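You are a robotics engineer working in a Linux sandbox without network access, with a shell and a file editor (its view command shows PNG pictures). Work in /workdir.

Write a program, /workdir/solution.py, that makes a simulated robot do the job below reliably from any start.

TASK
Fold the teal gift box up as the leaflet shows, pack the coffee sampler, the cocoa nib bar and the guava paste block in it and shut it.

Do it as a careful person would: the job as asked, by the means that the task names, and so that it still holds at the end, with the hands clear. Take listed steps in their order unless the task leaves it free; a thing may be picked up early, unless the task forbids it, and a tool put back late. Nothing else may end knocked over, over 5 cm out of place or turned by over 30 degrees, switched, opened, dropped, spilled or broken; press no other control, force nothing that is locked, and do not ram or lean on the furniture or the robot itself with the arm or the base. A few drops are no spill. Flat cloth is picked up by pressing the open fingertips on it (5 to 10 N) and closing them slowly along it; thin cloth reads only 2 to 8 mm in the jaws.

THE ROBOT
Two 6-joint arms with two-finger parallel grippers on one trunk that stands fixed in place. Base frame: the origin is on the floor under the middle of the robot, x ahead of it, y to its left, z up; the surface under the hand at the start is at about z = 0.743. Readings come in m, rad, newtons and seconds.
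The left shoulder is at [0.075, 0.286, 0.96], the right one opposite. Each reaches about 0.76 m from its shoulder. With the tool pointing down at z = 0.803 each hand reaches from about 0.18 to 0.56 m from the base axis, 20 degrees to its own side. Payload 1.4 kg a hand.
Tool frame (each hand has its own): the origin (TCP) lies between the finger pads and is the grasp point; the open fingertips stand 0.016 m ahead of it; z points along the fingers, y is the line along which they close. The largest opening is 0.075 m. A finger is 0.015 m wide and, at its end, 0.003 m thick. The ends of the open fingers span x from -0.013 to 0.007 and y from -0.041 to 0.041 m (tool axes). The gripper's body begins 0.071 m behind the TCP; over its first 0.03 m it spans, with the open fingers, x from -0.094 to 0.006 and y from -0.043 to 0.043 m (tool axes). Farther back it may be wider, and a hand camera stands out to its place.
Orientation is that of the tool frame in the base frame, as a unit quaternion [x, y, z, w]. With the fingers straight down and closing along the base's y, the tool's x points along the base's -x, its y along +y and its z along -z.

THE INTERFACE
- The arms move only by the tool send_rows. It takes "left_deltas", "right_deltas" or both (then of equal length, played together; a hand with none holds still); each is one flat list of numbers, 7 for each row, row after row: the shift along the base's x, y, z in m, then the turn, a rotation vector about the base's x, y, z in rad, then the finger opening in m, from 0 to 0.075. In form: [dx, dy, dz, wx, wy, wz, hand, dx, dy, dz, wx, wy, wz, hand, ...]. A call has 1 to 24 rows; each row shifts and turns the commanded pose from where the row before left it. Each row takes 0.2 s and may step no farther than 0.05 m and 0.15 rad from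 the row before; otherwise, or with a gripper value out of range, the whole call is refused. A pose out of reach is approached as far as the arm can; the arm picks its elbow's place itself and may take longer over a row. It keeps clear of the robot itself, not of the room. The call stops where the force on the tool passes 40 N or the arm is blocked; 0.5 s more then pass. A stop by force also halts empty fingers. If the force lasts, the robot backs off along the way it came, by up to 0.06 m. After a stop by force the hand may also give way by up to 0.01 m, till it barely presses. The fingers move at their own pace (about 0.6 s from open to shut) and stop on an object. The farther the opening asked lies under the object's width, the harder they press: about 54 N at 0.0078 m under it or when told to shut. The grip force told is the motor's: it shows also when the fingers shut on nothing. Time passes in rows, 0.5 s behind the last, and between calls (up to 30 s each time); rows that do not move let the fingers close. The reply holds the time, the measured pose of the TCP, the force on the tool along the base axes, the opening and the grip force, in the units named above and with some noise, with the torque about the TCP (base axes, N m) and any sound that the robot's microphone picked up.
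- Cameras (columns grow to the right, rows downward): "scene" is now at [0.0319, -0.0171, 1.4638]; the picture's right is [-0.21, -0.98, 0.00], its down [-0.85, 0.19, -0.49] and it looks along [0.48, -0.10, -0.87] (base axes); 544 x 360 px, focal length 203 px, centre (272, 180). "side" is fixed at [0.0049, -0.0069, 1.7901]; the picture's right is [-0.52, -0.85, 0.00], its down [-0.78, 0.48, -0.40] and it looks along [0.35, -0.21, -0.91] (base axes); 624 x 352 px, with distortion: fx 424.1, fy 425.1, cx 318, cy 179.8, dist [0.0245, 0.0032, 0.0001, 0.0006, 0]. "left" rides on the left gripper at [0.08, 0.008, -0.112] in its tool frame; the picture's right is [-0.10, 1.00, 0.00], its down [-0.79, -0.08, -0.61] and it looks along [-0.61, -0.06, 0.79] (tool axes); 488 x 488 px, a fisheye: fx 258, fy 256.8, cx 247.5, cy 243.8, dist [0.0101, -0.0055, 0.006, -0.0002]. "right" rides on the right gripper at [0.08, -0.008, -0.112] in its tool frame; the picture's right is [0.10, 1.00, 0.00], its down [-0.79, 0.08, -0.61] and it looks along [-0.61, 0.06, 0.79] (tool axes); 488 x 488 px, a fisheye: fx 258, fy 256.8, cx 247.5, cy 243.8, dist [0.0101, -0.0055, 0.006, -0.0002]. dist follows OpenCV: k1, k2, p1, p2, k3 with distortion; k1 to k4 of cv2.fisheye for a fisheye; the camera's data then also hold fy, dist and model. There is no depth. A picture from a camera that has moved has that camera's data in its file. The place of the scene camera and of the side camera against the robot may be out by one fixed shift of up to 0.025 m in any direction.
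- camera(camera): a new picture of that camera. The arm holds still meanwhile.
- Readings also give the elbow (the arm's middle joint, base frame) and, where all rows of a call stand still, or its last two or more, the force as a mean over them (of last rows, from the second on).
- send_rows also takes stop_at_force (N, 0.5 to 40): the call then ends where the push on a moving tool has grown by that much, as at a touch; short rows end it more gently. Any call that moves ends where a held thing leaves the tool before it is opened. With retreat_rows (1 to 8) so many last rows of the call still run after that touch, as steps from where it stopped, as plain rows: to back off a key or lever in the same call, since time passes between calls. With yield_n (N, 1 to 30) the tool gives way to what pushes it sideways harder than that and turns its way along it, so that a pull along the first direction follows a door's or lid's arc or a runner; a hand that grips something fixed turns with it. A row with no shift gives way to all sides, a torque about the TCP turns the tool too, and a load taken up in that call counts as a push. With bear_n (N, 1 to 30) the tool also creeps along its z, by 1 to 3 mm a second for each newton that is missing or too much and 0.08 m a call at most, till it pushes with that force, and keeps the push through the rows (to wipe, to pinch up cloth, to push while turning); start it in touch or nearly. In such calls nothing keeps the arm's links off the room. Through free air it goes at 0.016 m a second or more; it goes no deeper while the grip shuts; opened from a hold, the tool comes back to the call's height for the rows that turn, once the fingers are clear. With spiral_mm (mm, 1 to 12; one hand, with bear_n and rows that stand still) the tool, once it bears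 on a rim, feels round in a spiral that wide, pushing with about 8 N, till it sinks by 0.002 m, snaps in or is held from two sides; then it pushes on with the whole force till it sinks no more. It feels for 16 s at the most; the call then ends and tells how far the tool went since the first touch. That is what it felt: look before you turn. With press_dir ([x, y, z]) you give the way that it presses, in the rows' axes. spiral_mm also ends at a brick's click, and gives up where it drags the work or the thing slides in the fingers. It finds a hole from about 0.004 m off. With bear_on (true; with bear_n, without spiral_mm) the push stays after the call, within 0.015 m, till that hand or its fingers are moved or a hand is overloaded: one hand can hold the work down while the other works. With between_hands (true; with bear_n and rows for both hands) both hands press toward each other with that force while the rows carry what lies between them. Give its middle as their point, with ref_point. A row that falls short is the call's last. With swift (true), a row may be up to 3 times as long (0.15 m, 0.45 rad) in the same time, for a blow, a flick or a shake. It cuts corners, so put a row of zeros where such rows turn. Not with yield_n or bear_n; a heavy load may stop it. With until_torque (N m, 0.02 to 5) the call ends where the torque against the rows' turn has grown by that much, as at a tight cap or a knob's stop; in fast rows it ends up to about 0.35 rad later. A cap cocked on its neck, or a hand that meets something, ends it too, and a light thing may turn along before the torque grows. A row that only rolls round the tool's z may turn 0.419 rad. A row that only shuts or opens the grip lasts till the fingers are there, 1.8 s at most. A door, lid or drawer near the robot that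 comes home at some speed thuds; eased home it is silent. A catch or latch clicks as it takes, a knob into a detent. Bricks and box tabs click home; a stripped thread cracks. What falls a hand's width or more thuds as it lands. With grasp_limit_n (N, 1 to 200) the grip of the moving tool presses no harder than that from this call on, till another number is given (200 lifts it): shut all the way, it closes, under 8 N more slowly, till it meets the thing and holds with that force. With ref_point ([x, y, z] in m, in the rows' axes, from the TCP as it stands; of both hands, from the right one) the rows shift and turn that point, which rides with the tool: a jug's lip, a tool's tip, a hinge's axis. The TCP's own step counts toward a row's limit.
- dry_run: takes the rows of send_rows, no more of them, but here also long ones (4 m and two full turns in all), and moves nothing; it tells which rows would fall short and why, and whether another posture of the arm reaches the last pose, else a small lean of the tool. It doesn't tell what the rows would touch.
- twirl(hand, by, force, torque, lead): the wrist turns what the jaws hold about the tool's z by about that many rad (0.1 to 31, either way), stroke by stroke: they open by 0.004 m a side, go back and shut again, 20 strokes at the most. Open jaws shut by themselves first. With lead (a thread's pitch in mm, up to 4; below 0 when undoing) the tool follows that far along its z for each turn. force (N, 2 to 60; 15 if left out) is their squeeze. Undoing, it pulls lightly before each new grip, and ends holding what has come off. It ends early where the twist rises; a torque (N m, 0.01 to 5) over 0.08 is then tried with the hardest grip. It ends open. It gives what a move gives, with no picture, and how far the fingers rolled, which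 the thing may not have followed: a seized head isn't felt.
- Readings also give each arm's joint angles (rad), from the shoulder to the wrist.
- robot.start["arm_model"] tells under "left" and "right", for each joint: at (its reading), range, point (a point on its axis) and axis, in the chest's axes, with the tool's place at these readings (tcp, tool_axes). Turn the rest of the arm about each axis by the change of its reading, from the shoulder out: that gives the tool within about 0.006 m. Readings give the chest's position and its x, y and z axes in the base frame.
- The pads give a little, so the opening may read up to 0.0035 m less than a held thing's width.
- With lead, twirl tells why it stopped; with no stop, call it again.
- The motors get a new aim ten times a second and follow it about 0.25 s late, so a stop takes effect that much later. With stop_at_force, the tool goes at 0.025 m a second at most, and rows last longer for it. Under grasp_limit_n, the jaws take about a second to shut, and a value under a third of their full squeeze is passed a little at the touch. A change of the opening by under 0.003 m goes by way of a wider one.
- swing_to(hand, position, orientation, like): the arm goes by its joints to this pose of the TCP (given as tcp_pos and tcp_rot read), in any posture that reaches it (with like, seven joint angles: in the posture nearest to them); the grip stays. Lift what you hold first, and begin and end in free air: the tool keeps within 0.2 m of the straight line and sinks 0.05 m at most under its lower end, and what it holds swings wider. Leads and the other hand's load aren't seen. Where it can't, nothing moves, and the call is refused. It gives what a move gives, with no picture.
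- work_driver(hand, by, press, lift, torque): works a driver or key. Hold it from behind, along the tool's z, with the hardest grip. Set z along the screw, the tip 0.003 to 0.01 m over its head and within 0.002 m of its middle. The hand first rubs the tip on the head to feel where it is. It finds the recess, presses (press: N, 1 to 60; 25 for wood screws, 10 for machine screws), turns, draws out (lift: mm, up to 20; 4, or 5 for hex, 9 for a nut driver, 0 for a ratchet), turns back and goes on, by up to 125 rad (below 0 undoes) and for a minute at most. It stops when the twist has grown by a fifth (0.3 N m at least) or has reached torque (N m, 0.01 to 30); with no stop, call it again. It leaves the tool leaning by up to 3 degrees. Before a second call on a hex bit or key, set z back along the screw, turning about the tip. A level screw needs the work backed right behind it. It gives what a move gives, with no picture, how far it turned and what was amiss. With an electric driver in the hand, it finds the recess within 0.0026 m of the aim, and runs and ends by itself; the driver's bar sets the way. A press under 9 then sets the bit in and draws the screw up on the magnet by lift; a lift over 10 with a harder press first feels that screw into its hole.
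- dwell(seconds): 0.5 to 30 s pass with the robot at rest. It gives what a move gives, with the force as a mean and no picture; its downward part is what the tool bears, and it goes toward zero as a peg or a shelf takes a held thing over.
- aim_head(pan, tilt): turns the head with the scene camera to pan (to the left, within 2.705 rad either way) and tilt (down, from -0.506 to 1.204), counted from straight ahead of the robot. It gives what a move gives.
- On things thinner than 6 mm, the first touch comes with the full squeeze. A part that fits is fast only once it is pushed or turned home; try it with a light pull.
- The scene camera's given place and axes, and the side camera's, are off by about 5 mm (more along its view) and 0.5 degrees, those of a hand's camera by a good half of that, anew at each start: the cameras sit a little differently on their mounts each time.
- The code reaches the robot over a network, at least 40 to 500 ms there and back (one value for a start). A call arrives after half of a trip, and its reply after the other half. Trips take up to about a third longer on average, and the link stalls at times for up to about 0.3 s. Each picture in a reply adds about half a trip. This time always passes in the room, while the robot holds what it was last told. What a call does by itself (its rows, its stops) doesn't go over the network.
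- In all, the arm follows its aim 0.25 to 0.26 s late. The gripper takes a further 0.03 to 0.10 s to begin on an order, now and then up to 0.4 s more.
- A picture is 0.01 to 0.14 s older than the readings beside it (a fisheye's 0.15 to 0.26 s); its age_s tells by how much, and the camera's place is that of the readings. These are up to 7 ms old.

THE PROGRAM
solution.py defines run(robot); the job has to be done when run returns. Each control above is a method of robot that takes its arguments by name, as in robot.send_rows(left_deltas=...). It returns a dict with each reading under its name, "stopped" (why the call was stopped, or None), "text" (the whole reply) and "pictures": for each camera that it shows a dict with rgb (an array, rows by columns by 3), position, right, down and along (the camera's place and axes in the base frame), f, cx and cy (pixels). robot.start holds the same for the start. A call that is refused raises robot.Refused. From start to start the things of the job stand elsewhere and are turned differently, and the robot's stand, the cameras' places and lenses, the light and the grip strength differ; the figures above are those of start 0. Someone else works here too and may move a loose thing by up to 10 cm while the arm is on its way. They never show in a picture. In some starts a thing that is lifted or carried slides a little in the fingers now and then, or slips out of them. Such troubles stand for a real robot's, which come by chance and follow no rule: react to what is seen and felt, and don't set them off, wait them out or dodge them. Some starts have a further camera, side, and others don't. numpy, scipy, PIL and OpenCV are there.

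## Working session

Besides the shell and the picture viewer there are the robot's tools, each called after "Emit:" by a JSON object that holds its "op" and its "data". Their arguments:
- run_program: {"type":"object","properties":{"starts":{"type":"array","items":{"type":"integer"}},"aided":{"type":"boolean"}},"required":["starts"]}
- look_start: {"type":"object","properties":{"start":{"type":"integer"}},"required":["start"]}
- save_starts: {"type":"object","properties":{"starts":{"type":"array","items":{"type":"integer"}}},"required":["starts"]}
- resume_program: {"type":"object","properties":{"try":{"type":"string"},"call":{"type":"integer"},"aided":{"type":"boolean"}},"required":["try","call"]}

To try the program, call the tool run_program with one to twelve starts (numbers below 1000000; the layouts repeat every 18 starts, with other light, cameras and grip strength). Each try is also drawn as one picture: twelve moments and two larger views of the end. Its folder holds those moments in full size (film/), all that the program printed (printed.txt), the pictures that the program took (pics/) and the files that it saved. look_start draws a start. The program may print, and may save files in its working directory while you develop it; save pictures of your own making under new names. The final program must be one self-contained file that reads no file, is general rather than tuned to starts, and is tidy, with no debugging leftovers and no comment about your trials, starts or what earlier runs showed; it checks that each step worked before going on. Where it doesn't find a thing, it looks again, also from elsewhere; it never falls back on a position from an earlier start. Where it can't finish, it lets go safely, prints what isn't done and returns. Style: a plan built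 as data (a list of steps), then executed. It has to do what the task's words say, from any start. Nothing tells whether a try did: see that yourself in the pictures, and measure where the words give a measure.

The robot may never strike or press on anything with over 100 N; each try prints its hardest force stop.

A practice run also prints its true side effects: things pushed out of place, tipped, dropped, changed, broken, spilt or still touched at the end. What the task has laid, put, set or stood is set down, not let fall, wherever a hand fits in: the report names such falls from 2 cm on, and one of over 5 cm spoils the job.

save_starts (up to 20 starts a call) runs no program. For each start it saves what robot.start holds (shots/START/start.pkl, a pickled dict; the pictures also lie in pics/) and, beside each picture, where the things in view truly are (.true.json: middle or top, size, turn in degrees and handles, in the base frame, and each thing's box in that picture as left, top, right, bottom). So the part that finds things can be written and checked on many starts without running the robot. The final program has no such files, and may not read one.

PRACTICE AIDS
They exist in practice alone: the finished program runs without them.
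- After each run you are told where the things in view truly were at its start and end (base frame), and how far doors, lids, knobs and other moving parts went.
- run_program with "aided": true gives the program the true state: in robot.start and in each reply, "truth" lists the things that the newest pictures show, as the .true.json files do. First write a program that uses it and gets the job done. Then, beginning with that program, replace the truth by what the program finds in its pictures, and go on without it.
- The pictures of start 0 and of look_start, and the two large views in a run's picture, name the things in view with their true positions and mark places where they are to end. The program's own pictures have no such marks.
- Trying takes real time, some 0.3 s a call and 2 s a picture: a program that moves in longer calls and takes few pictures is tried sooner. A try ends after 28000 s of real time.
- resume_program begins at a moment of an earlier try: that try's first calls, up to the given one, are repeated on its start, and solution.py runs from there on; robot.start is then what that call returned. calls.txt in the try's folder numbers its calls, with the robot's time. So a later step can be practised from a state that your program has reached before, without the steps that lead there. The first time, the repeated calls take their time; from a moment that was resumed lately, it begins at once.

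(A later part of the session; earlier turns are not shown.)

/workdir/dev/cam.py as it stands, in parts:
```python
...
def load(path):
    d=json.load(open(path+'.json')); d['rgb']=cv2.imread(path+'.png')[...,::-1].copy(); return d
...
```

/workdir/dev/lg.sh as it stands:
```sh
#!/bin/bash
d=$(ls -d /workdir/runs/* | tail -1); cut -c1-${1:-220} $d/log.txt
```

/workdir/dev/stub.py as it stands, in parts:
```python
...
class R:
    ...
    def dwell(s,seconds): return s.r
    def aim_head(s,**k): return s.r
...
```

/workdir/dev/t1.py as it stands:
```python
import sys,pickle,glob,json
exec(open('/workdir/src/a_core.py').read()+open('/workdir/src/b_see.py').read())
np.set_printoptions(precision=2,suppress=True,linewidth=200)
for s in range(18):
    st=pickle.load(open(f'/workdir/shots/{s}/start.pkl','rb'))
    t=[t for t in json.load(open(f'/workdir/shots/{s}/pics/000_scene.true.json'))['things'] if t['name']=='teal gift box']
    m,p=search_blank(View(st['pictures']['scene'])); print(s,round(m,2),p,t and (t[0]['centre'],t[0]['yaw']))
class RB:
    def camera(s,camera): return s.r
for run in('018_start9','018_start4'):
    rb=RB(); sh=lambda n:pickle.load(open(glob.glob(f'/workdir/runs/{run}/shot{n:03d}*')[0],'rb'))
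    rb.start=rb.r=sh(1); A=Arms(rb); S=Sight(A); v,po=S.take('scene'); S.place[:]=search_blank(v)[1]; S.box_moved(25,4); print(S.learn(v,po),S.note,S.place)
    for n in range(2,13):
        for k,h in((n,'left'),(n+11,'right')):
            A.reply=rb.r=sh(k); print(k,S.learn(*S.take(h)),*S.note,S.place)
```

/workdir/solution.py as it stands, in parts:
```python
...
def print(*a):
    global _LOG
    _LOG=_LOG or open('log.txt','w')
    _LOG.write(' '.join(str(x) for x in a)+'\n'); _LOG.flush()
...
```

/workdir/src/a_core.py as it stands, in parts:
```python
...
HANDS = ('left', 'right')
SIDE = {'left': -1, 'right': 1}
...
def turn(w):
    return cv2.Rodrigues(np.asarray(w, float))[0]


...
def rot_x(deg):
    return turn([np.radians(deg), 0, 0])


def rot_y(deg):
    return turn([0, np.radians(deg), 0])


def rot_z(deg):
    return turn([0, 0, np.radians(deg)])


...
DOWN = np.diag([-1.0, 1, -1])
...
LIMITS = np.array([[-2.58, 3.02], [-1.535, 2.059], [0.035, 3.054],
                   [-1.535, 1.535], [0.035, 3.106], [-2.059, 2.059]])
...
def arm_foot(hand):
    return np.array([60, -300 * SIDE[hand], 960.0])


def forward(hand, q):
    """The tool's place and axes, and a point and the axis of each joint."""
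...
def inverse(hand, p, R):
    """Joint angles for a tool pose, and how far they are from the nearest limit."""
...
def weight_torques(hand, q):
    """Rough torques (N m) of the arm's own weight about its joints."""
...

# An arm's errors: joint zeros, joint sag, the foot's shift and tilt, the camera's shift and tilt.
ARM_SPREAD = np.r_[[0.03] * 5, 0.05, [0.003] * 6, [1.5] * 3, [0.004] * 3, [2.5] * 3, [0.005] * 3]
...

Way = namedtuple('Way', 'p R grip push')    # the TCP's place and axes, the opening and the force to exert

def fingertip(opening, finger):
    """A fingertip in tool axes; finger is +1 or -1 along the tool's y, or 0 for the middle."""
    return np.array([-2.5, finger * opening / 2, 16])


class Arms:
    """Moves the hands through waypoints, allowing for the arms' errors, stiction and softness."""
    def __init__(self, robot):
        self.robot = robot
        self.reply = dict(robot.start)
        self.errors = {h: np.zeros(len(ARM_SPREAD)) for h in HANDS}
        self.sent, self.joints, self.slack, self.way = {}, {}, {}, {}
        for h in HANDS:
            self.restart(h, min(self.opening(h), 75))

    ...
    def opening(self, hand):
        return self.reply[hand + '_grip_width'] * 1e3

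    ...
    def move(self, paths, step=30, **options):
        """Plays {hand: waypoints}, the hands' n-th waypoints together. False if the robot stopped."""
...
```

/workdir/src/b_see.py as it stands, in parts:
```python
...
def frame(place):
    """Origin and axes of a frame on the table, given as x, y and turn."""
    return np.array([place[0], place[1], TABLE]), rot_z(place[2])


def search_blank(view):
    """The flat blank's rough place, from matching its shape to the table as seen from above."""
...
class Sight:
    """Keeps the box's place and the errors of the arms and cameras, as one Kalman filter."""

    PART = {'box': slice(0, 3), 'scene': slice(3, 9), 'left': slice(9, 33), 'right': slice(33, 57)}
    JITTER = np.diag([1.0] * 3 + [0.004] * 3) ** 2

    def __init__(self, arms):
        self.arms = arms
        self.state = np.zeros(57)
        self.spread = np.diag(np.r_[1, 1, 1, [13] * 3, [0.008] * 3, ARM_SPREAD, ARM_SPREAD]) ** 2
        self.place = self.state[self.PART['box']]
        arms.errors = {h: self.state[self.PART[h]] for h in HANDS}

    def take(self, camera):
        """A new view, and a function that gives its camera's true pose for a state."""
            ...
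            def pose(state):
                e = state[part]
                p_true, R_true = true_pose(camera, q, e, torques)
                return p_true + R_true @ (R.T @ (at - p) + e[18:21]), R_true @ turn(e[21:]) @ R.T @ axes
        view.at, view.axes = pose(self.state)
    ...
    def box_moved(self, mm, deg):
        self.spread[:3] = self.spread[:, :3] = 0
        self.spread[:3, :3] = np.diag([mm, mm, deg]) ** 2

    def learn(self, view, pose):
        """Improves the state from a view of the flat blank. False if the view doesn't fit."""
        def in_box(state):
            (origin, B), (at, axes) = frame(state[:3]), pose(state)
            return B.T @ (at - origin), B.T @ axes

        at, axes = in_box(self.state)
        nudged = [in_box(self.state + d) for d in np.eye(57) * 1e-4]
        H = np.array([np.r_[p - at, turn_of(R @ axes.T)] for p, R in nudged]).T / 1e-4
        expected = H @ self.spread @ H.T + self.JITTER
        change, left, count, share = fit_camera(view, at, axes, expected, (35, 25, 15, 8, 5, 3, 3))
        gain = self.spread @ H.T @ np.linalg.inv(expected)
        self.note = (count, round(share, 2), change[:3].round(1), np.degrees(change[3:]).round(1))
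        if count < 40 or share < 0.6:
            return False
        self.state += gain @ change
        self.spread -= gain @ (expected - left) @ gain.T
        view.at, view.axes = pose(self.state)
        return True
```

```bash
cd /workdir/src; python3 - <<'EOF'
s=open('a_core.py').read()
a=s.index("# An arm's errors"); b=s.index("Way = namedtuple")
s=s[:a]+'''# The parts of an arm's error vector, with their usual values and spreads.
ZEROS, SAG, FOOT_SHIFT, FOOT_TILT, EYE_SHIFT, EYE_TILT = (slice(a, b) for a, b in (
    (0, 6), (6, 9), (9, 12), (12, 15), (15, 18), (18, 21)))
SCALE = 21
ARM_USUAL = np.r_[[0] * 6, [0.0015] * 3, [0] * 3, 0, -0.01, 0, [0] * 6, -0.007]
ARM_SPREAD = np.r_[[0.012] * 3, 0.035, 0.035, 0.06, [0.001] * 3, [6] * 3, [0.008] * 3, [2.5] * 3, [0.005] * 3, 0.004]


def joint_errors(errors, torques):
    return errors[ZEROS] + np.r_[0, errors[SAG] * torques[1:4], 0, 0]


def true_pose(hand, q, errors, torques):
    p, R = forward(hand, q + joint_errors(errors, torques))[:2]
    tilt, foot = turn(errors[FOOT_TILT]), arm_foot(hand)
    return tilt @ (p - foot) * (1 + errors[SCALE]) + foot + errors[FOOT_SHIFT], tilt @ R


def joints_for(hand, p, R, errors):
    """The joint readings at which the tool truly has this pose, and their margin to the limits."""
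    tilt, foot = turn(errors[FOOT_TILT]), arm_foot(hand)
    q, margin = inverse(hand, tilt.T @ (p - foot - errors[FOOT_SHIFT]) / (1 + errors[SCALE]) + foot, tilt.T @ R)
    q = q - joint_errors(errors, weight_torques(hand, q))
    return q, min(margin + 0.05, (q - LIMITS[:, 0]).min(), (LIMITS[:, 1] - q).min())


'''+s[b:]
s=s.replace("np.zeros(len(ARM_SPREAD)) for h","ARM_USUAL for h")
open('a_core.py','w').write(s)
s=open('b_see.py').read()
s=s.replace("slice(9, 33), 'right': slice(33, 57)","slice(9, 31), 'right': slice(31, 53)").replace("np.zeros(57)","np.r_[np.zeros(9), ARM_USUAL, ARM_USUAL]").replace("np.eye(57)","np.eye(len(self.state))").replace("e[18:21]","e[EYE_SHIFT]").replace("e[21:]","e[EYE_TILT]")
open('b_see.py','w').write(s)
EOF
cat > c_job.py <<'EOF'


# ---------------------------------------------------------------- the job

class Job:
    def __init__(self, robot):
        self.robot = robot
        self.arms = Arms(robot)
        self.sight = Sight(self.arms)

    def way(self, hand, X, Y, Z, lean=0, roll=0, nod=0, yaw=0, gap=0, finger=0, push=(0, 0, 0), grip=None, place=None):
        """A waypoint for a fingertip in the box's frame, with X counted towards the hand's own side.

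        At roll 0 the fingers close along X, at roll 90 along Y; finger +1 is the outer or the far one.
        With lean the wrist goes to the hand's own side, with nod away from the lid.
        """
        s = SIDE[hand]
        origin, B = frame(self.sight.place if place is None else place)
        R = B @ rot_z(s * yaw) @ rot_x(nod) @ rot_y(s * lean) @ rot_z(90 + s * roll) @ DOWN
        p = origin + B @ [s * X, Y, Z] - R @ fingertip(gap, -s * finger)
        return Way(p, R, gap if grip is None else grip, B @ np.multiply(push, [s, 1, 1]))

    def tip(self, hand, finger=0):
        """Where a fingertip is, in the terms of way()."""
        s = SIDE[hand]
        (origin, B), (p, R) = frame(self.sight.place), self.arms.pose(hand)
        return B.T @ (p + R @ fingertip(self.arms.opening(hand), -s * finger) - origin) * [s, 1, 1]

    def go(self, hand, *ways, **options):
        return self.arms.move({hand: ways}, **options)

    def both(self, *specs, **options):
        """Both hands through mirrored waypoints."""
        return self.arms.move({h: [self.way(h, *at, **how) for at, how in specs] for h in HANDS}, **options)

    def park(self):
        self.both(((290, 0, 200), dict(gap=75, place=(300, 0, -90))), step=45)

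    def find_blank(self):
        self.robot.aim_head(pan=0, tilt=1.05)
        view, pose = self.sight.take('scene')
        match, self.sight.place[:] = search_blank(view)
        self.sight.box_moved(25, 4)
        self.sight.learn(view, pose)

    def calibrate(self, specs, place=None):
        for at, how in specs:
            self.both((at, dict(gap=75, place=place, **how)), step=45)
            for h in HANDS:
                self.sight.learn(*self.sight.take(h))
EOF
cat > /workdir/dev/dbg.py <<'EOF'


import pickle, base64, zlib, traceback
np.set_printoptions(precision=1, suppress=True, linewidth=220)
_LOG = []
def log(*a):
    if not _LOG: _LOG.append(open('log.txt', 'w'))
    _LOG[0].write(' '.join(str(x) for x in a) + '\n'); _LOG[0].flush()
class Spy:
    def __init__(s, robot, n0=0):
        s.rb = robot; s.start = robot.start; s.Refused = robot.Refused; s.last = dict(robot.start); s.n = n0; s.k = 0; s.tag = ''; s.job = None; s.rec = []
    def __getattr__(s, name):
        def call(**k):
            s.n += 1
            r = getattr(s.rb, name)(**k); s.last = {**s.last, **r}
            if name == 'camera':
                s.k += 1; c = k['camera']; d = dict(s.last); d['pictures'] = {c: r['pictures'][c]}
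                if s.job: d['state'] = s.job.sight.state.copy(); d['spread'] = s.job.sight.spread.copy(); d['folds'] = dict(getattr(s.job.sight, 'folds', {}))
                pickle.dump(d, open(f'shot{s.k:03d}_{s.tag}_{c}.pkl', 'wb'))
            else:
                note = [l[:230] for l in r['text'].split('\n') if l and not l.startswith(('time', 'left_', 'right_', 'chest', 'head', 'left joints', 'right joints', 'stops so far'))]
                if note: log(f"  !{s.n} t={s.last['time']:.0f}", *note)
            return r
        return call
def truth(j): return {t['name'].replace('teal gift box ', ''): t for t in j.robot.last.get('truth') or []}
def true_place(j):
    b = truth(j).get('teal gift box'); return b and np.array([b['centre'][0] * 1e3, b['centre'][1] * 1e3, b['yaw']])
def rep(j, tag='', hand=None, finger=0):
    T = truth(j); b = T.get('teal gift box'); sh = lambda n: ''.join(w[0] for w in n.split()).upper() if ' ' in n else n
    pos = f"{hand[0]}{j.tip(hand, finger).round().astype(int)} g{j.arms.opening(hand):.0f} F{(frame(j.sight.place)[1].T @ j.robot.last[hand + '_force']).round().astype(int)}" if hand else ''
    log(f"{j.robot.n} {tag}", pos, b and f"box{true_place(j).astype(int)}" + (f" tilt{b['tilt']} z{b['centre'][2]}" if b['tilt'] else ''), ' '.join(f"{sh(n)}={t['now']:.0f}" for n, t in sorted(T.items()) if 'now' in t and abs(t['now']) > 1.5))
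def gauge(j): j.gauge = j.sight.place - true_place(j); log('gauge', j.gauge)
def cheat(j):
    if true_place(j) is not None: j.sight.place[:] = true_place(j) + j.gauge
def snap(j, cam, tag): j.robot.tag = tag; j.robot.camera(camera=cam); j.robot.tag = ''
def save(j, name):
    a = j.arms; d = {k: v for k, v in j.__dict__.items() if k not in ('robot', 'arms', 'sight')}
    e = {k: v for k, v in j.sight.__dict__.items() if k not in ('arms', 'place')}
    st = dict(n=j.robot.n, job=d, sight=e, sent=a.sent, joints=a.joints, slack=a.slack, way={h: tuple(w) for h, w in a.way.items()}, reply={k: v for k, v in j.robot.last.items() if k != 'pictures'})
    pickle.dump(st, open(f'state_{name}.pkl', 'wb')); log(f'== state {name} at call {j.robot.n} t={j.robot.last["time"]:.0f}')
STATE = None
def begin(robot):
    spy = Spy(robot)
    st = STATE and pickle.loads(zlib.decompress(base64.b64decode(STATE)))
    if st: spy.start = {**st['reply'], **robot.start}; spy.last = dict(spy.start); spy.n = st['n']
    j = Job(spy); spy.job = j
    if st:
        j.__dict__.update(st['job']); j.sight.state[:] = st['sight'].pop('state'); j.sight.__dict__.update(st['sight']); a = j.arms
        a.sent, a.joints, a.slack, a.way = st['sent'], st['joints'], st['slack'], {h: Way(*w) for h, w in st['way'].items()}
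    return j
def run(robot):
    j = begin(robot)
    try: main(j)
    except Exception: log(traceback.format_exc()[-900:])
    log('end t=', j.robot.last['time'])
EOF
cat > /workdir/dev/mk.sh <<'EOF'
#!/bin/bash
# mk.sh exp.py [RUN STATE]
cd /workdir/dev; cat ../src/[a-e]_*.py dbg.py $1 > ../solution.py
[ -n "$2" ] && python3 -c "
import base64,zlib,glob,pickle
b=open(glob.glob('/workdir/runs/$2*/state_$3.pkl')[0],'rb').read(); print('call',pickle.loads(b)['n'])
open('../solution.py','a').write('\nSTATE=%r\n'%base64.b64encode(zlib.compress(b)))"
python3 -m py_compile ../solution.py
EOF
cat > /workdir/dev/env.py <<'EOF'
import sys,pickle,glob,json
exec(''.join(open(f).read() for f in sorted(glob.glob('/workdir/src/[a-e]_*.py'))))
np.set_printoptions(precision=2,suppress=True,linewidth=200)
class RB: start=pickle.load(open('/workdir/shots/4/start.pkl','rb'))
J=Job(RB())
def marg(h,c,*a,**k):
    w=J.way(h,*a,place=(c,0,-90),**k); return joints_for(h,w.p,w.R,ARM_USUAL)[1]
EOF
cd /workdir/dev; python3 t1.py | tail -24 | cut -c1-100 | awk 'NR%2==0'; python3 -c "
from env import *
for c in(300,330,360,400):
  print(c,'front wall: least nod by lean',[(l,min([n for n in range(0,-70,-2) if marg('right',c,60,-54,3,lean=l,roll=90,nod=n,gap=72,finger=1)>0.05]+[99])) for l in(0,10,20,30,45)])
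  for X,Y in((88,-93),(88,93),(160,0),(80,200)):
    print('   S',X,Y,[(n,min([l for l in range(0,-70,-2) if marg('right',c,X,Y,3,lean=l,nod=n,gap=72,finger=-1)>0.05]+[99])) for n in(0,10,20,30,45)])
"
```

```text
True (np.int64(374), np.float64(0.99), array([ 7.8, -2.5, -3.6]), array([0.2, 0.1, 1. ])) [382.47 -3
13 True 325 0.95 [-2.5  4.5 -1.2] [ 1.9  2.9 -0.4] [389.76 -34.87 -81.9 ]
14 True 199 0.96 [0.4 0.2 0.4] [ 0.  -0.2  0.1] [390.5  -34.98 -81.97]
15 True 151 0.98 [ 3.4  0.2 -0.6] [ 0.1 -0.4 -0.3] [391.43 -35.69 -81.93]
16 True 247 0.94 [ 0.4  0.6 -1.4] [-0.3  0.1 -0. ] [390.05 -36.17 -81.94]
17 True 138 0.95 [-3.2  0.7 -1.2] [-0.5  0.1 -0.1] [390.66 -36.06 -81.91]
18 True 194 0.96 [-0.4 -0.4 -0.2] [-0.4  0.   0.3] [390.21 -36.32 -81.93]
19 True 313 0.97 [-0.8  0.8 -0.8] [0.3 0.1 0.3] [390.08 -36.35 -81.93]
20 True 115 0.78 [0.  0.6 0.4] [0.2 0.1 0.1] [389.83 -36.28 -81.97]
21 True 216 0.92 [-1.  -0.3  0.2] [-0.  -0.   0.1] [389.76 -36.34 -81.98]
22 True 237 0.96 [0.  0.6 0.9] [-0.1 -0.1 -0.1] [389.66 -36.49 -81.98]
23 True 200 0.98 [ 1.2 -0.3  0.3] [-0.2 -0.1 -0.1] [389.3  -36.54 -81.97]
300 front wall: least nod by lean [(0, -50), (10, -56), (20, -60), (30, -66), (45, -68)]
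   S 88 -93 [(0, -52), (10, -54), (20, -54), (30, -54), (45, -42)]
   S 88 93 [(0, -36), (10, -44), (20, -48), (30, -50), (45, -52)]
   S 160 0 [(0, -56), (10, -60), (20, -62), (30, -62), (45, -62)]
   S 80 200 [(0, -8), (10, -26), (20, -36), (30, -44), (45, -48)]
330 front wall: least nod by lean [(0, -46), (10, -50), (20, -56), (30, -60), (45, -68)]
   S 88 -93 [(0, -50), (10, -52), (20, -54), (30, -54), (45, -50)]
   S 88 93 [(0, -32), (10, -40), (20, -46), (30, -50), (45, -52)]
   S 160 0 [(0, -54), (10, -58), (20, -60), (30, -62), (45, -62)]
   S 80 200 [(0, 99), (10, -14), (20, -30), (30, -38), (45, -46)]
360 front wall: least nod by lean [(0, -40), (10, -46), (20, -50), (30, -56), (45, -64)]
   S 88 -93 [(0, -48), (10, -52), (20, -52), (30, -54), (45, -52)]
   S 88 93 [(0, -26), (10, -36), (20, -44), (30, -48), (45, -52)]
   S 160 0 [(0, -52), (10, -56), (20, -58), (30, -60), (45, -60)]
   S 80 200 [(0, 99), (10, 0), (20, -20), (30, -32), (45, -44)]
400 front wall: least nod by lean [(0, -34), (10, -40), (20, -44), (30, -50), (45, -58)]
   S 88 -93 [(0, -46), (10, -50), (20, -52), (30, -52), (45, -52)]
   S 88 93 [(0, -12), (10, -28), (20, -38), (30, -46), (45, -50)]
   S 160 0 [(0, -48), (10, -54), (20, -58), (30, -60), (45, -60)]
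   S 80 200 [(0, 99), (10, 99), (20, -4), (30, -22), (45, -38)]
```

```bash
cd /workdir/dev; cat > e13.py <<'EOF'

def main(j):
    W=j.way; j.park(); j.find_blank(); log(j.sight.note,j.sight.place)
    j.calibrate([((130,-20,150),dict(lean=10)),((110,40,110),dict(lean=25,roll=70))],place=(340,0,-90)); log(j.sight.note,j.sight.place); gauge(j)
    h='right'; goal=np.array([350.,0,-90])
    j.go('left',W('left',260,0,150,gap=75,place=goal),step=45)
    j.go(h,W(h,0,0,40,gap=75)); j.go(h,W(h,0,0,3,gap=75),W(h,0,0,3,gap=75,push=(0,0,-8)),step=12); rep(j,'press',h)
    d=rot_z(-90).T@np.r_[(goal-j.sight.place)[:2],0]; d*=3/np.linalg.norm(d)
    j.go(h,W(h,0,0,3,gap=75,push=d+(0,0,-8)),W(h,0,0,3,gap=75,push=d+(0,0,-8),place=goal),step=12); rep(j,'drag',h)
    p,R=j.arms.pose(h); j.go(h,Way(p,R,75,np.zeros(3)),Way(p+[0,0,60],R,75,np.zeros(3))); rep(j,'up',h)
    j.sight.box_moved(20,4); cheat(j)
    j.calibrate([((110,-40,130),dict(lean=5)),((170,0,50),dict(lean=-10)),((90,-90,60),dict(lean=20,roll=90)),((120,90,60),dict(lean=35,nod=15))]); log(j.sight.note,j.sight.place); gauge(j)
    j.go('left',W('left',260,0,150,gap=75),step=45)
    j.go(h,W(h,45,-54.5,25,roll=90,gap=75,finger=1)); save(j,'cal'); snap(j,h,'above')
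    P=dict(roll=90,gap=75,finger=1,nod=2.3)
    j.go(h,W(h,45,-54.5,3,**P),W(h,45,-54.5,3,push=(0,0,-20),**P),step=8); rep(j,'land',h,1); log(j.tip(h,-1)); snap(j,h,'land')
    P.update(gap=71,grip=0)
    j.go(h,W(h,45,-54.5,3,push=(0,0,-20),**P),W(h,45,-54.5,3,push=(0,0,-20),**P),grasp_limit_n=12); j.arms.reply=j.robot.dwell(seconds=1); rep(j,'shut',h,1); log(j.robot.last['right_grip_force']); snap(j,h,'shut')
    for n in(-4,-10,-20,-30,-40):
        P.update(nod=n); j.go(h,W(h,45,-54.5,3,push=(0,0,-20),**P)); rep(j,f'nod{n}',h,1)
    snap(j,h,'top'); P.update(grip=75)
    j.go(h,W(h,45,-54.5,3,push=(0,0,-5),**P),W(h,45,-54.5,3,push=(0,0,-5),**P),W(h,45,-75,50,**P)); rep(j,'rest',h,1); snap(j,h,'rest')
EOF
./mk.sh e13.py
```

```text
(no output)
```

Emit:
{"op": "run_program", "data": {"starts": [4], "aided": true}}

```text
start 4: the program ran to its end; ended at 67 s after 38 calls; force stops 0; side effects: giftbox is still touched; picture: runs/020_start4/film.png
truly, at the start (base frame, m): teal gift box middle [0.388, -0.04, 0.744], turned -82.0 degrees; coffee sampler middle [0.506, 0.228, 0.753], turned -143.0 degrees; teal gift box inside top [0.392, -0.039, 0.746], turned -82.0 degrees; cocoa nib bar middle [0.626, 0.323, 0.751], turned -95.0 degrees; guava paste block middle [0.291, -0.434, 0.751], turned -54.0 degrees; teal gift box right front ear middle [0.313, -0.174, 0.744], turned to -0.0 degrees (shut 90.0, open 0.0); teal gift box front wall middle [0.295, -0.052, 0.744], turned to 0.0 degrees (shut 90.0, open 0.0); teal gift box right outer wall middle [0.406, -0.169, 0.744], turned to -0.0 degrees (shut 90.0, open 0.0); teal gift box right wall top middle [0.411, -0.205, 0.744], turned to 0.0 degrees (shut 90.0, open 0.0); teal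 gift box right inner wall middle [0.416, -0.24, 0.744], turned to 0.0 degrees (shut 90.0, open 0.0); teal gift box right back ear middle [0.497, -0.148, 0.744], turned to 0.0 degrees (shut 90.0, open 0.0); teal gift box left front ear middle [0.28, 0.069, 0.744], turned to -0.0 degrees (shut 90.0, open 0.0); teal gift box back wall middle [0.482, -0.026, 0.744], turned to -0.0 degrees (shut 90.0, open 0.0); teal gift box left outer wall middle [0.37, 0.09, 0.745], turned to 0.0 degrees (shut 90.0, open 0.0); teal gift box left wall top middle [0.365, 0.126, 0.745], turned to 0.0 degrees (shut 90.0, open 0.0); teal gift box left back ear middle [0.463, 0.095, 0.744], turned to 0.0 degrees (shut 90.0, open 0.0)
truly, at the end (base frame, m): teal gift box middle [0.371, -0.02, 0.745], turned -84.0 degrees; coffee sampler middle [0.506, 0.228, 0.753], turned -143.0 degrees; teal gift box inside top [0.375, -0.019, 0.746], turned -84.0 degrees; cocoa nib bar middle [0.626, 0.323, 0.751], turned -95.0 degrees; guava paste block middle [0.291, -0.434, 0.751], turned -54.0 degrees; teal gift box front wall middle [0.278, -0.029, 0.751], turned to 11.8 degrees (shut 90.0, open 0.0); teal gift box right front ear middle [0.291, -0.15, 0.751], turned to 0.0 degrees (shut 90.0, open 0.0); teal gift box right outer wall middle [0.383, -0.15, 0.745], turned to 0.3 degrees (shut 90.0, open 0.0); teal gift box right wall top middle [0.387, -0.186, 0.745], turned to 0.0 degrees (shut 90.0, open 0.0); teal gift box right inner wall middle [0.39, -0.221, 0.745], turned to 0.0 degrees (shut 90.0, open 0.0); teal gift box back wall middle [0.464, -0.01, 0.745], turned to -0.0 degrees (shut 90.0, open 0.0); teal gift box left inner wall middle [0.351, 0.182, 0.745], turned to -0.0 degrees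 (shut 90.0, open 0.0); teal gift box right back ear middle [0.475, -0.132, 0.745], turned to 0.1 degrees (shut 90.0, open 0.0); teal gift box left front ear middle [0.267, 0.093, 0.751], turned to 0.0 degrees (shut 90.0, open 0.0); teal gift box left wall top middle [0.354, 0.146, 0.745], turned to -0.0 degrees (shut 90.0, open 0.0); teal gift box left outer wall middle [0.358, 0.111, 0.745], turned to 0.0 degrees (shut 90.0, open 0.0)
truly, parts that move: teal gift box right front ear turns from 90 (shut) to 0 (open) degrees: -0 at the start, -0 to -0 on the way, 0 at the end; teal gift box front wall turns from 90 (shut) to 0 (open) degrees: 0 at the start, 0 to 24.5 on the way, 11.8 at the end; teal gift box right outer wall turns from 90 (shut) to 0 (open) degrees: -0 at the start, -0 to 0.3 on the way, 0.3 at the end; teal gift box right wall top turns from 90 (shut) to 0 (open) degrees: 0 at the start, 0 to 0 on the way, 0 at the end; teal gift box right inner wall turns from 90 (shut) to 0 (open) degrees: 0 at the start, 0 to 0 on the way, 0 at the end; teal gift box right back ear turns from 90 (shut) to 0 (open) degrees: 0 at the start, 0 to 0.1 on the way, 0.1 at the end; teal gift box left front ear turns from 90 (shut) to 0 (open) degrees: -0 at the start, -0 to -0 on the way, 0 at the end; teal gift box back wall turns from 90 (shut) to 0 (open) degrees: -0 at the start, -0 to -0 on the way, -0 at the end
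```

```bash
cd /workdir/dev; ./lg.sh; python3 v.py - 3 1 above land shut top rest
```

```text
(np.int64(379), np.float64(1.0), array([ 8.1, -2.9, -3.6]), array([0.3, 0.1, 1. ])) [382.7 -38.  -82. ]
(np.int64(276), np.float64(0.99), array([-4. ,  1.4,  1.6]), array([-0.6,  0.4,  0.3])) [389.4 -35.2 -82.1]
gauge [ 1.4  4.8 -0.1]
12 press r[ 1 -2  2] g75 F[ 3 -3 10] box[388 -40 -82] 
13 drag r[-39 -29   3] g75 F[1 8 9] box[370 -21 -84] 
14 up r[-37 -26  62] g75 F[ 0  2 -2] box[370 -21 -84] 
(np.int64(257), np.float64(0.93), array([ 2.7, -0.7,  0.1]), array([ 0.4, -0. , -0.1])) [371.5 -17.5 -84.2]
gauge [ 1.5  3.5 -0.2]
== state cal at call 28 t=52
30 land r[ 47 -56   1] g75 F[ 2 -2 22] box[370 -21 -84] 
[  46.4 -131.    -1.7]
33 shut r[ 47 -56   1] g72 F[ 2 -5 19] box[369 -21 -84] 
8.4
35 nod-4 r[ 47 -56   1] g71 F[ 3 -8 20] box[369 -21 -84] FW=6
36 nod-10 r[ 47 -55   1] g71 F[ 3 -7 18] box[369 -21 -84] FW=13
37 nod-20 r[ 47 -55   1] g70 F[ 2 -7 20] box[369 -21 -84] FW=24
38 nod-30 r[ 45 -59   1] g43 F[-1 -1 16] box[371 -20 -84] FW=12
Traceback (most recent call last):
  File "solution.py", line 494, in run
    try: main(j)
         ~~~~^^^
  File "solution.py", line 516, in main
    P.update(nod=n); j.go(h,W(h,45,-54.5,3,push=(0,0,-20),**P)); rep(j,f'nod{n}',h,1)
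                     ~~~~^^^^^^^^^^^^^^^^^^^^^^^^^^^^^^^^^^^^^^
  File "solution.py", line 421, in go
    return self.arms.move({hand: ways}, **options)
           ~~~~~~~~~~~~~~^^^^^^^^^^^^^^^^^^^^^^^^^
  File "solution.py", line 214, in move
    raise Trouble(f'the {h} hand cannot reach')
<run_path>.Trouble: the right hand cannot reach

end t= 66.4
```

View /workdir/pics/a.png

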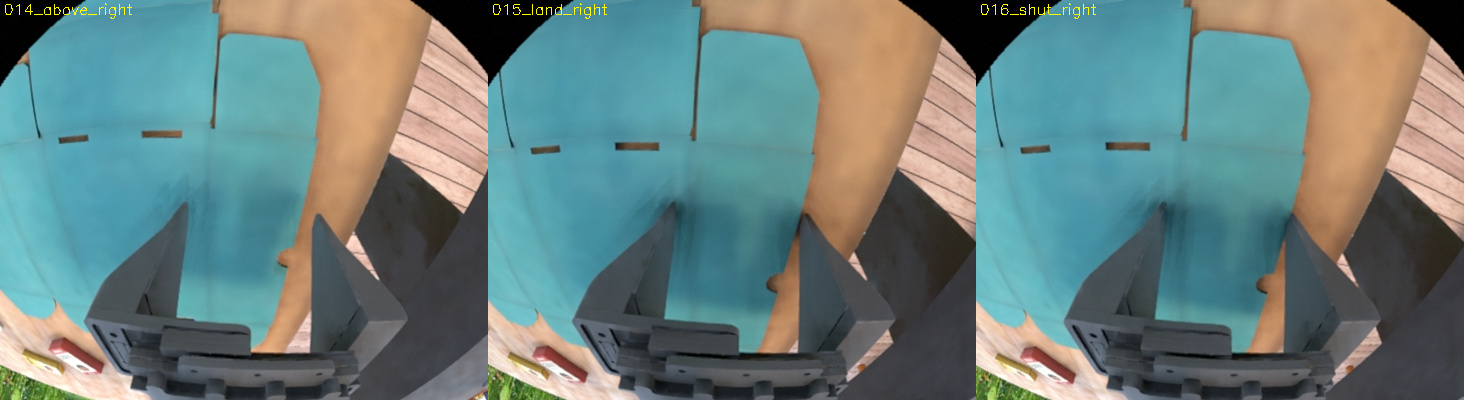

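```bash
cd /workdir/dev; cat > e14.py <<'EOF'

def main(j):
    W=j.way; h='right'; X=55; Y=-54.5
    def P(Z=3,f=20,Y=Y,**k): return W(h,X,Y,Z,**{**dict(roll=90,finger=1,gap=75,push=(0,0,-f)),**k})
    def fw(): return truth(j)['front wall']['now']
    for i,nod in enumerate((-30,-34,-34)):
        n0=2.3 if i==0 else 0
        j.go(h,P(15,0,nod=n0),P(3,0,nod=n0),P(nod=n0),step=12); rep(j,'land',h,1)
        g=7+64*cos(fw())+3*sin(fw())
        j.go(h,P(nod=n0,gap=g,grip=0),P(nod=n0,gap=g,grip=0),grasp_limit_n=18); rep(j,'shut',h,1); log(j.robot.last['right_grip_force'])
        j.go(h,P(nod=nod,gap=g,grip=0)); rep(j,'nod',h,1); log(j.robot.last['right_grip_force'])
        if i==2 or j.arms.opening(h)<30: break
        j.go(h,P(6,0,nod=nod*.8,gap=g,grip=75),P(8,0,nod=nod*.3),P(10,0)); rep(j,'rest',h,1); cheat(j)
    snap(j,h,'p3')
    j.go(h,P(nod=nod,gap=30,grip=0),P(nod=nod,gap=3,Y=-58,grip=0),grasp_limit_n=30,step=6); rep(j,'squeeze',h,1); snap(j,h,'sq')
    def release(nod,lean=0):
        j.go(h,P(8,0,Y=-50,nod=nod,lean=lean,gap=40),P(10,0,Y=-35,nod=-5,gap=70)); rep(j,'rest',h,1)
    release(nod); j.arms.reply=j.robot.dwell(seconds=10); rep(j,'10s'); cheat(j); save(j,'fw1')
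    def G(a,r=15,lean=0,**k): return W(h,X,-61.5-r*cos(a),1.5+r*sin(a),roll=90,nod=90-a,lean=lean,**k)
    a=fw(); j.go(h,G(a,25,gap=30),G(a,25,gap=3,grip=0),G(a,25,gap=3,grip=0)); rep(j,'grasp',h)
    j.go(h,*[G(b,25,gap=3,grip=0,push=(0,0,-3)) for b in np.linspace(a,124,5)]); rep(j,'124',h); j.arms.reply=j.robot.dwell(seconds=10)
    j.go(h,G(124,25,gap=40),G(95,30,gap=50)); rep(j,'rest',h)
    a=fw(); j.go(h,G(a,25,gap=30,lean=30),G(a,25,gap=3,grip=0,lean=30),G(a,25,gap=3,grip=0,lean=30)); rep(j,'grasp',h)
    j.go(h,*[G(b,25,gap=3,grip=0,lean=30,push=(0,0,-3)) for b in np.linspace(a,142,6)]); rep(j,'142',h); snap(j,h,'142')
    j.go(h,G(142,25,gap=40,lean=30),G(100,30,gap=50,lean=30),G(100,90,gap=50,lean=10)); rep(j,'rest',h); snap(j,h,'end'); snap(j,'left','end'); snap(j,'scene','end'); cheat(j); save(j,'fw2')
EOF
./mk.sh e14.py 020 cal; cat ../runs/020*/calls.txt | sed -n 26,31p | cut -c1-150
```

```text
call 28
26 44.7 s camera
27 47.4 s send_rows
28 51.5 s send_rows
29 52.0 s camera
30 54.5 s send_rows
31 55.0 s camera
```

Emit:
{"op": "resume_program", "data": {"try": "020_start4", "call": 28, "aided": true}}

```text
start 4: the program ran to its end; ended at 96 s after 17 calls; force stops 0; side effects: giftbox front is still touched; picture: runs/021_start4/film.png
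truly, at the start (base frame, m): teal gift box middle [0.388, -0.04, 0.744], turned -82.0 degrees; coffee sampler middle [0.506, 0.228, 0.753], turned -143.0 degrees; teal gift box inside top [0.392, -0.039, 0.746], turned -82.0 degrees; cocoa nib bar middle [0.626, 0.323, 0.751], turned -95.0 degrees; guava paste block middle [0.291, -0.434, 0.751], turned -54.0 degrees; teal gift box right front ear middle [0.313, -0.174, 0.744], turned to -0.0 degrees (shut 90.0, open 0.0); teal gift box front wall middle [0.295, -0.052, 0.744], turned to 0.0 degrees (shut 90.0, open 0.0); teal gift box right outer wall middle [0.406, -0.169, 0.744], turned to -0.0 degrees (shut 90.0, open 0.0); teal gift box right wall top middle [0.411, -0.205, 0.744], turned to 0.0 degrees (shut 90.0, open 0.0); teal gift box right inner wall middle [0.416, -0.24, 0.744], turned to 0.0 degrees (shut 90.0, open 0.0); teal gift box right back ear middle [0.497, -0.148, 0.744], turned to 0.0 degrees (shut 90.0, open 0.0); teal gift box left front ear middle [0.28, 0.069, 0.744], turned to -0.0 degrees (shut 90.0, open 0.0); teal gift box back wall middle [0.482, -0.026, 0.744], turned to -0.0 degrees (shut 90.0, open 0.0); teal gift box left outer wall middle [0.37, 0.09, 0.745], turned to 0.0 degrees (shut 90.0, open 0.0); teal gift box left wall top middle [0.365, 0.126, 0.745], turned to 0.0 degrees (shut 90.0, open 0.0); teal gift box left back ear middle [0.463, 0.095, 0.744], turned to 0.0 degrees (shut 90.0, open 0.0)
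truly, at the end (base frame, m): teal gift box middle [0.406, -0.02, 0.759], turned -85.0 degrees; coffee sampler middle [0.506, 0.228, 0.753], turned -143.0 degrees; teal gift box inside top [0.41, -0.02, 0.762], turned -85.0 degrees; cocoa nib bar middle [0.626, 0.323, 0.751], turned -95.0 degrees; guava paste block middle [0.291, -0.434, 0.751], turned -54.0 degrees; teal gift box front wall middle [0.315, -0.029, 0.745], turned to 13.5 degrees (shut 90.0, open 0.0); teal gift box right front ear middle [0.327, -0.15, 0.745], turned to 0.1 degrees (shut 90.0, open 0.0); teal gift box right outer wall middle [0.418, -0.15, 0.76], turned to 0.4 degrees (shut 90.0, open 0.0); teal gift box right wall top middle [0.422, -0.186, 0.76], turned to -0.1 degrees (shut 90.0, open 0.0); teal gift box left inner wall middle [0.387, 0.181, 0.76], turned to -0.0 degrees (shut 90.0, open 0.0); teal gift box right inner wall middle [0.425, -0.221, 0.76], turned to -0.0 degrees (shut 90.0, open 0.0); teal gift box left wall top middle [0.391, 0.146, 0.759], turned to -0.0 degrees (shut 90.0, open 0.0); teal gift box left front ear middle [0.304, 0.093, 0.745], turned to 0.0 degrees (shut 90.0, open 0.0); teal gift box left outer wall middle [0.394, 0.11, 0.759], turned to 0.1 degrees (shut 90.0, open 0.0); teal gift box right back ear middle [0.507, -0.133, 0.781], turned to 0.2 degrees (shut 90.0, open 0.0); teal gift box back wall middle [0.497, -0.011, 0.781], turned to -1.0 degrees (shut 90.0, open 0.0)
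truly, parts that move: teal gift box right front ear turns from 90 (shut) to 0 (open) degrees: -0 at the start, -0 to 0.1 on the way, 0.1 at the end; teal gift box front wall turns from 90 (shut) to 0 (open) degrees: 0 at the start, 0 to 63.8 on the way, 13.5 at the end; teal gift box right outer wall turns from 90 (shut) to 0 (open) degrees: -0 at the start, -0 to 0.9 on the way, 0.4 at the end; teal gift box right wall top turns from 90 (shut) to 0 (open) degrees: 0 at the start, -0.1 to 0 on the way, -0.1 at the end; teal gift box right inner wall turns from 90 (shut) to 0 (open) degrees: 0 at the start, 0 to 0 on the way, -0 at the end; teal gift box right back ear turns from 90 (shut) to 0 (open) degrees: 0 at the start, 0 to 0.2 on the way, 0.2 at the end; teal gift box left front ear turns from 90 (shut) to 0 (open) degrees: -0 at the start, -0 to -0 on the way, 0 at the end; teal gift box back wall turns from 90 (shut) to 0 (open) degrees: -0 at the start, -1 to -0 on the way, -1 at the end
```

```bash
cd /workdir/dev; ./lg.sh; python3 v.py - 3 0.9
```

```text
29 land r[ 56 -56   1] g75 F[ 1 -2 21] box[370 -21 -84] 
30 shut r[ 55 -56   1] g71 F[ 3 -7 20] box[369 -21 -84] 
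14.1
31 nod r[ 56 -60   1] g64 F[  3 -10  20] box[369 -21 -84] FW=34
6.8
32 rest r[ 55 -55  10] g75 F[-4  6 -3] box[371 -20 -84] FW=10
33 land r[ 55 -56   1] g75 F[ 2 -1 20] box[371 -20 -84] FW=10
34 shut r[ 56 -55   1] g71 F[ 2 -5 19] box[371 -20 -84] FW=10
14.4
35 nod r[ 56 -59   1] g62 F[ 1 -3 18] box[371 -20 -84] FW=46
5.6
36 rest r[ 55 -54  10] g75 F[-4  6 -2] box[373 -20 -84] FW=18
37 land r[ 54 -54   1] g75 F[ 1 -2 22] box[373 -20 -84] FW=18
38 shut r[ 54 -55   1] g70 F[ 0 -5 18] box[373 -20 -84] FW=18
14.5
39 nod r[ 54 -60   1] g59 F[ 0 -3 18] box[374 -19 -84] FW=53
13.8
41 squeeze r[ 55 -62   8] g49 F[-1 -7 26] box[375 -19 -84] FW=62
43 rest r[ 57 -36  12] g71 F[-3  5 -1] box[384 -19 -83] tilt1 z0.745 FW=17
44 10s  box[384 -19 -83] tilt1 z0.745 FW=17
== state fw1 at call 44 t=93
  !45 t=96 right hand out of reach, approached as far as the arm can: row 9 (row 9: the arm would meet the robot's body; short by 0.002 m and 0.105 rad)
45 grasp r[ 55 -78  16] g30 F[-1 -2  8] box[406 -20 -85] tilt14 z0.759 FW=14
Traceback (most recent call last):
  File "solution.py", line 494, in run
    try: main(j)
         ~~~~^^^
  File "solution.py", line 517, in main
    j.go(h,*[G(b,25,gap=3,grip=0,push=(0,0,-3)) for b in np.linspace(a,124,5)]); rep(j,'124',h); j.arms.reply=j.robot.dwell(seconds=10)
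    ~~~~^^^^^^^^^^^^^^^^^^^^^^^^^^^^^^^^^^^^^^^^^^^^^^^^^^^^^^^^^^^^^^^^^^^^^^^
  File "solution.py", line 421, in go
    return self.arms.move({hand: ways}, **options)
           ~~~~~~~~~~~~~~^^^^^^^^^^^^^^^^^^^^^^^^^
  File "solution.py", line 214, in move
    raise Trouble(f'the {h} hand cannot reach')
<run_path>.Trouble: the right hand cannot reach

end t= 96.2
```

View /workdir/pics/a.png

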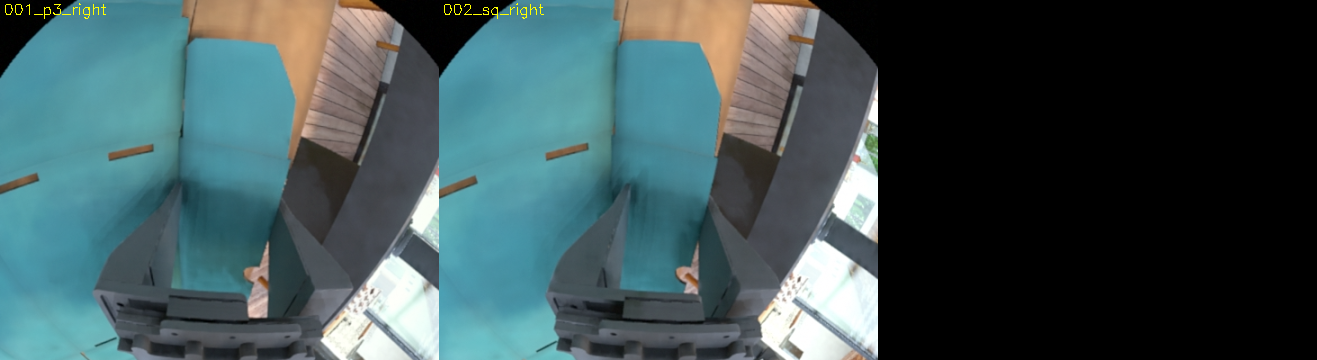

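```bash
cd /workdir/dev; python3 -c "
from env import *
for f in sorted(glob.glob('../runs/020*/shot01[4-9]*')+glob.glob('../runs/021*/shot*')):
    r=pickle.load(open(f,'rb')); o,B=frame(r['state'][:3]); p=np.array(r['right_tcp_pos'])*1e3; R=Rotation.from_quat(r['right_tcp_rot']).as_matrix()
    q=inverse('right',p,R)[0]; p,R=true_pose('right',q,r['state'][31:],weight_torques('right',q))
    F=B.T@r['right_force']; T=B.T@r['right_torque']; d=(B.T@(p-o)-[55,-61.5,1.5])/1e3
    print(f[-22:],F,T,T+np.cross(d,F),np.degrees(np.arctan2((B.T@R)[1,2],-(B.T@R)[2,2])),[t['now'] for t in r['truth'] if t['name'].endswith('front wall')])
"; cat ../runs/021*/printed.txt | head
```

```text
hot014_above_right.pkl [-1.88  4.31  0.1 ] [-0.1   0.   -0.03] [-0.27 -0.07 -0.12] 0.032845849920804394 [0.1]
shot015_land_right.pkl [ 1.62 -1.87 21.9 ] [0.35 0.13 0.02] [-0.33  0.28  0.08] 2.1779819249181593 [0.1]
shot016_shut_right.pkl [ 2.13 -4.84 19.1 ] [0.68 0.12 0.09] [0.16 0.26 0.18] 2.0925492842740434 [0.2]
4/shot001_p3_right.pkl [-0.11 -3.1  18.3 ] [0.28 0.15 0.18] [0.11 0.12 0.17] -34.07964396798863 [52.9]
4/shot002_sq_right.pkl [-1.08 -6.73 25.6 ] [0.61 0.39 0.34] [0.61 0.29 0.31] -39.38418776476759 [63.8]
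```

```bash
cd /workdir/dev; cat > e15.py <<'EOF'

def main(j):
    W=j.way; h='right'; o='left'; X=55; Y=-54.5
    def P(Z=3,f=20,Y=Y,**k): return W(h,X,Y,Z,**{**dict(roll=90,finger=1,gap=75,push=(0,0,-f)),**k})
    def ang(n): return truth(j)[n]['now']
    n0=2.3; g=71
    j.go(h,P(15,0,nod=n0),P(3,0,nod=n0),P(nod=n0),P(nod=n0,gap=g,grip=0),P(nod=n0,gap=g,grip=0),P(nod=n0,gap=g,grip=0),P(nod=n0,gap=g,grip=0),P(nod=n0,gap=g,grip=0),step=12,grasp_limit_n=16); rep(j,'shut',h,1)
    j.go(h,P(nod=-34,gap=g,grip=0)); rep(j,'nod',h,1)
    j.go(h,P(6,0,nod=-28,gap=g,grip=75),P(10,0,nod=-10),P(30,0,Y=-70)); rep(j,'rest',h,1); cheat(j)
    def H(Z=5,f=22): return W(o,35,50,Z,lean=42,roll=90,gap=70,push=(0,0,-f))
    def A(a,r,pre=0,tr=0,gap=60,nod=20,dz=0): return W(h,60,-61.5-r*cos(a)-1.5*sin(a),1.5+r*sin(a)-1.5*cos(a)+dz,lean=30,roll=90,nod=nod,gap=gap,finger=-1,push=(0,pre*cos(a)+tr*sin(a),-pre*sin(a)+tr*cos(a)))
    j.arms.move({h:[A(20,78)],o:[H(60,0)]}); j.go(o,H(5,0),H(),step=15); rep(j,'hold',o); save(j,'fw0')
    j.go(h,A(4,72),A(4,61),A(4,61,7),step=10); rep(j,'pre',h,-1); snap(j,h,'pre')
    j.go(h,A(15,61,7,2),A(30,60,6,3),step=10); rep(j,'30',h,-1)
    j.go(h,A(45,56,4,3),A(60,52,2,3),step=10); rep(j,'60',h,-1)
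    j.go(h,A(75,50,0,3),A(90,50,0,3,50,10),step=10); rep(j,'90',h,-1); snap(j,h,'90')
    j.go(h,A(105,50,0,3,45,5),A(120,50,0,3,40,0,2),step=10); rep(j,'120',h,-1)
    def back(a): j.go(h,*[A(b,50,0,0,40,0,2) for b in np.arange(a-15,75,-20)],A(70,50,0,0,50,15),A(45,65,0,0,50,15)); rep(j,'rest',h,-1)
    back(120)
    for a,w in((140,0),(140,15),(155,0)):
        j.go(h,A(70,50,0,0,50,15),*[A(b,50,0,3,40,0,3) for b in np.linspace(90,a,4)],step=15); rep(j,a,h,-1)
        if w: j.arms.reply=j.robot.dwell(seconds=w)
        back(a)
    j.arms.reply=j.robot.dwell(seconds=15); rep(j,'15s')
    j.arms.move({h:[A(60,110,0,0,50,5)],o:[H(5,0),W(o,90,50,90,lean=30,roll=90,gap=70)]}); rep(j,'off'); cheat(j)
    for c in(h,o,'scene'): snap(j,c,'end')
    save(j,'fw')
EOF
./mk.sh e15.py 020 cal
```

```text
call 28
```

Emit:
{"op": "resume_program", "data": {"try": "020_start4", "call": 28, "aided": true}}

```text
start 4: the program ran to its end; ended at 135 s after 25 calls; force stops 1, the hardest at 40 N; side effects: none; picture: runs/022_start4/film.png
truly, at the start (base frame, m): teal gift box middle [0.388, -0.04, 0.744], turned -82.0 degrees; coffee sampler middle [0.506, 0.228, 0.753], turned -143.0 degrees; teal gift box inside top [0.392, -0.039, 0.746], turned -82.0 degrees; cocoa nib bar middle [0.626, 0.323, 0.751], turned -95.0 degrees; guava paste block middle [0.291, -0.434, 0.751], turned -54.0 degrees; teal gift box right front ear middle [0.313, -0.174, 0.744], turned to -0.0 degrees (shut 90.0, open 0.0); teal gift box front wall middle [0.295, -0.052, 0.744], turned to 0.0 degrees (shut 90.0, open 0.0); teal gift box right outer wall middle [0.406, -0.169, 0.744], turned to -0.0 degrees (shut 90.0, open 0.0); teal gift box right wall top middle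 [0.411, -0.205, 0.744], turned to 0.0 degrees (shut 90.0, open 0.0); teal gift box right inner wall middle [0.416, -0.24, 0.744], turned to 0.0 degrees (shut 90.0, open 0.0); teal gift box right back ear middle [0.497, -0.148, 0.744], turned to 0.0 degrees (shut 90.0, open 0.0); teal gift box left front ear middle [0.28, 0.069, 0.744], turned to -0.0 degrees (shut 90.0, open 0.0); teal gift box back wall middle [0.482, -0.026, 0.744], turned to -0.0 degrees (shut 90.0, open 0.0); teal gift box left outer wall middle [0.37, 0.09, 0.745], turned to 0.0 degrees (shut 90.0, open 0.0); teal gift box left wall top middle [0.365, 0.126, 0.745], turned to 0.0 degrees (shut 90.0, open 0.0); teal gift box left back ear middle [0.463, 0.095, 0.744], turned to 0.0 degrees (shut 90.0, open 0.0)
truly, at the end (base frame, m): teal gift box middle [0.382, -0.023, 0.744], turned -79.0 degrees; coffee sampler middle [0.506, 0.228, 0.753], turned -143.0 degrees; teal gift box inside top [0.386, -0.022, 0.746], turned -79.0 degrees; cocoa nib bar middle [0.626, 0.323, 0.751], turned -95.0 degrees; guava paste block middle [0.291, -0.434, 0.751], turned -54.0 degrees; teal gift box front wall middle [0.317, -0.035, 0.776], turned to 80.4 degrees (shut 90.0, open 0.0); teal gift box right front ear middle [0.34, -0.156, 0.775], turned to -0.8 degrees (shut 90.0, open 0.0); teal gift box right outer wall middle [0.407, -0.151, 0.745], turned to 0.1 degrees (shut 90.0, open 0.0); teal gift box back wall middle [0.475, -0.005, 0.744], turned to 0.0 degrees (shut 90.0, open 0.0); teal gift box right wall top middle [0.414, -0.187, 0.745], turned to -0.1 degrees (shut 90.0, open 0.0); teal gift box lid middle [0.566, 0.012, 0.744], turned to 0.0 degrees (shut 90.0, open 0.0); teal gift box left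 back ear middle [0.45, 0.115, 0.745], turned to 0.1 degrees (shut 90.0, open 0.0); teal gift box left front ear middle [0.293, 0.085, 0.775], turned to -0.8 degrees (shut 90.0, open 0.0); teal gift box right inner wall middle [0.421, -0.221, 0.745], turned to -0.0 degrees (shut 90.0, open 0.0); teal gift box left lid wing middle [0.545, 0.122, 0.745], turned to 0.1 degrees (shut 90.0, open 0.0); teal gift box left outer wall middle [0.358, 0.106, 0.745], turned to 0.1 degrees (shut 90.0, open 0.0)
truly, parts that move: teal gift box right front ear turns from 90 (shut) to 0 (open) degrees: -0 at the start, -2 to -0 on the way, -0.8 at the end; teal gift box front wall turns from 90 (shut) to 0 (open) degrees: 0 at the start, 0 to 135.4 on the way, 80.4 at the end; teal gift box right outer wall turns from 90 (shut) to 0 (open) degrees: -0 at the start, -0 to 0.6 on the way, 0.1 at the end; teal gift box right wall top turns from 90 (shut) to 0 (open) degrees: 0 at the start, -0.1 to 0 on the way, -0.1 at the end; teal gift box right inner wall turns from 90 (shut) to 0 (open) degrees: 0 at the start, -0.1 to 0 on the way, -0 at the end; teal gift box right back ear turns from 90 (shut) to 0 (open) degrees: 0 at the start, 0 to 0.2 on the way, 0.2 at the end; teal gift box left front ear turns from 90 (shut) to 0 (open) degrees: -0 at the start, -2 to -0 on the way, -0.8 at the end; teal gift box back wall turns from 90 (shut) to 0 (open) degrees: -0 at the start, -0.1 to -0 on the way, 0 at the end
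```

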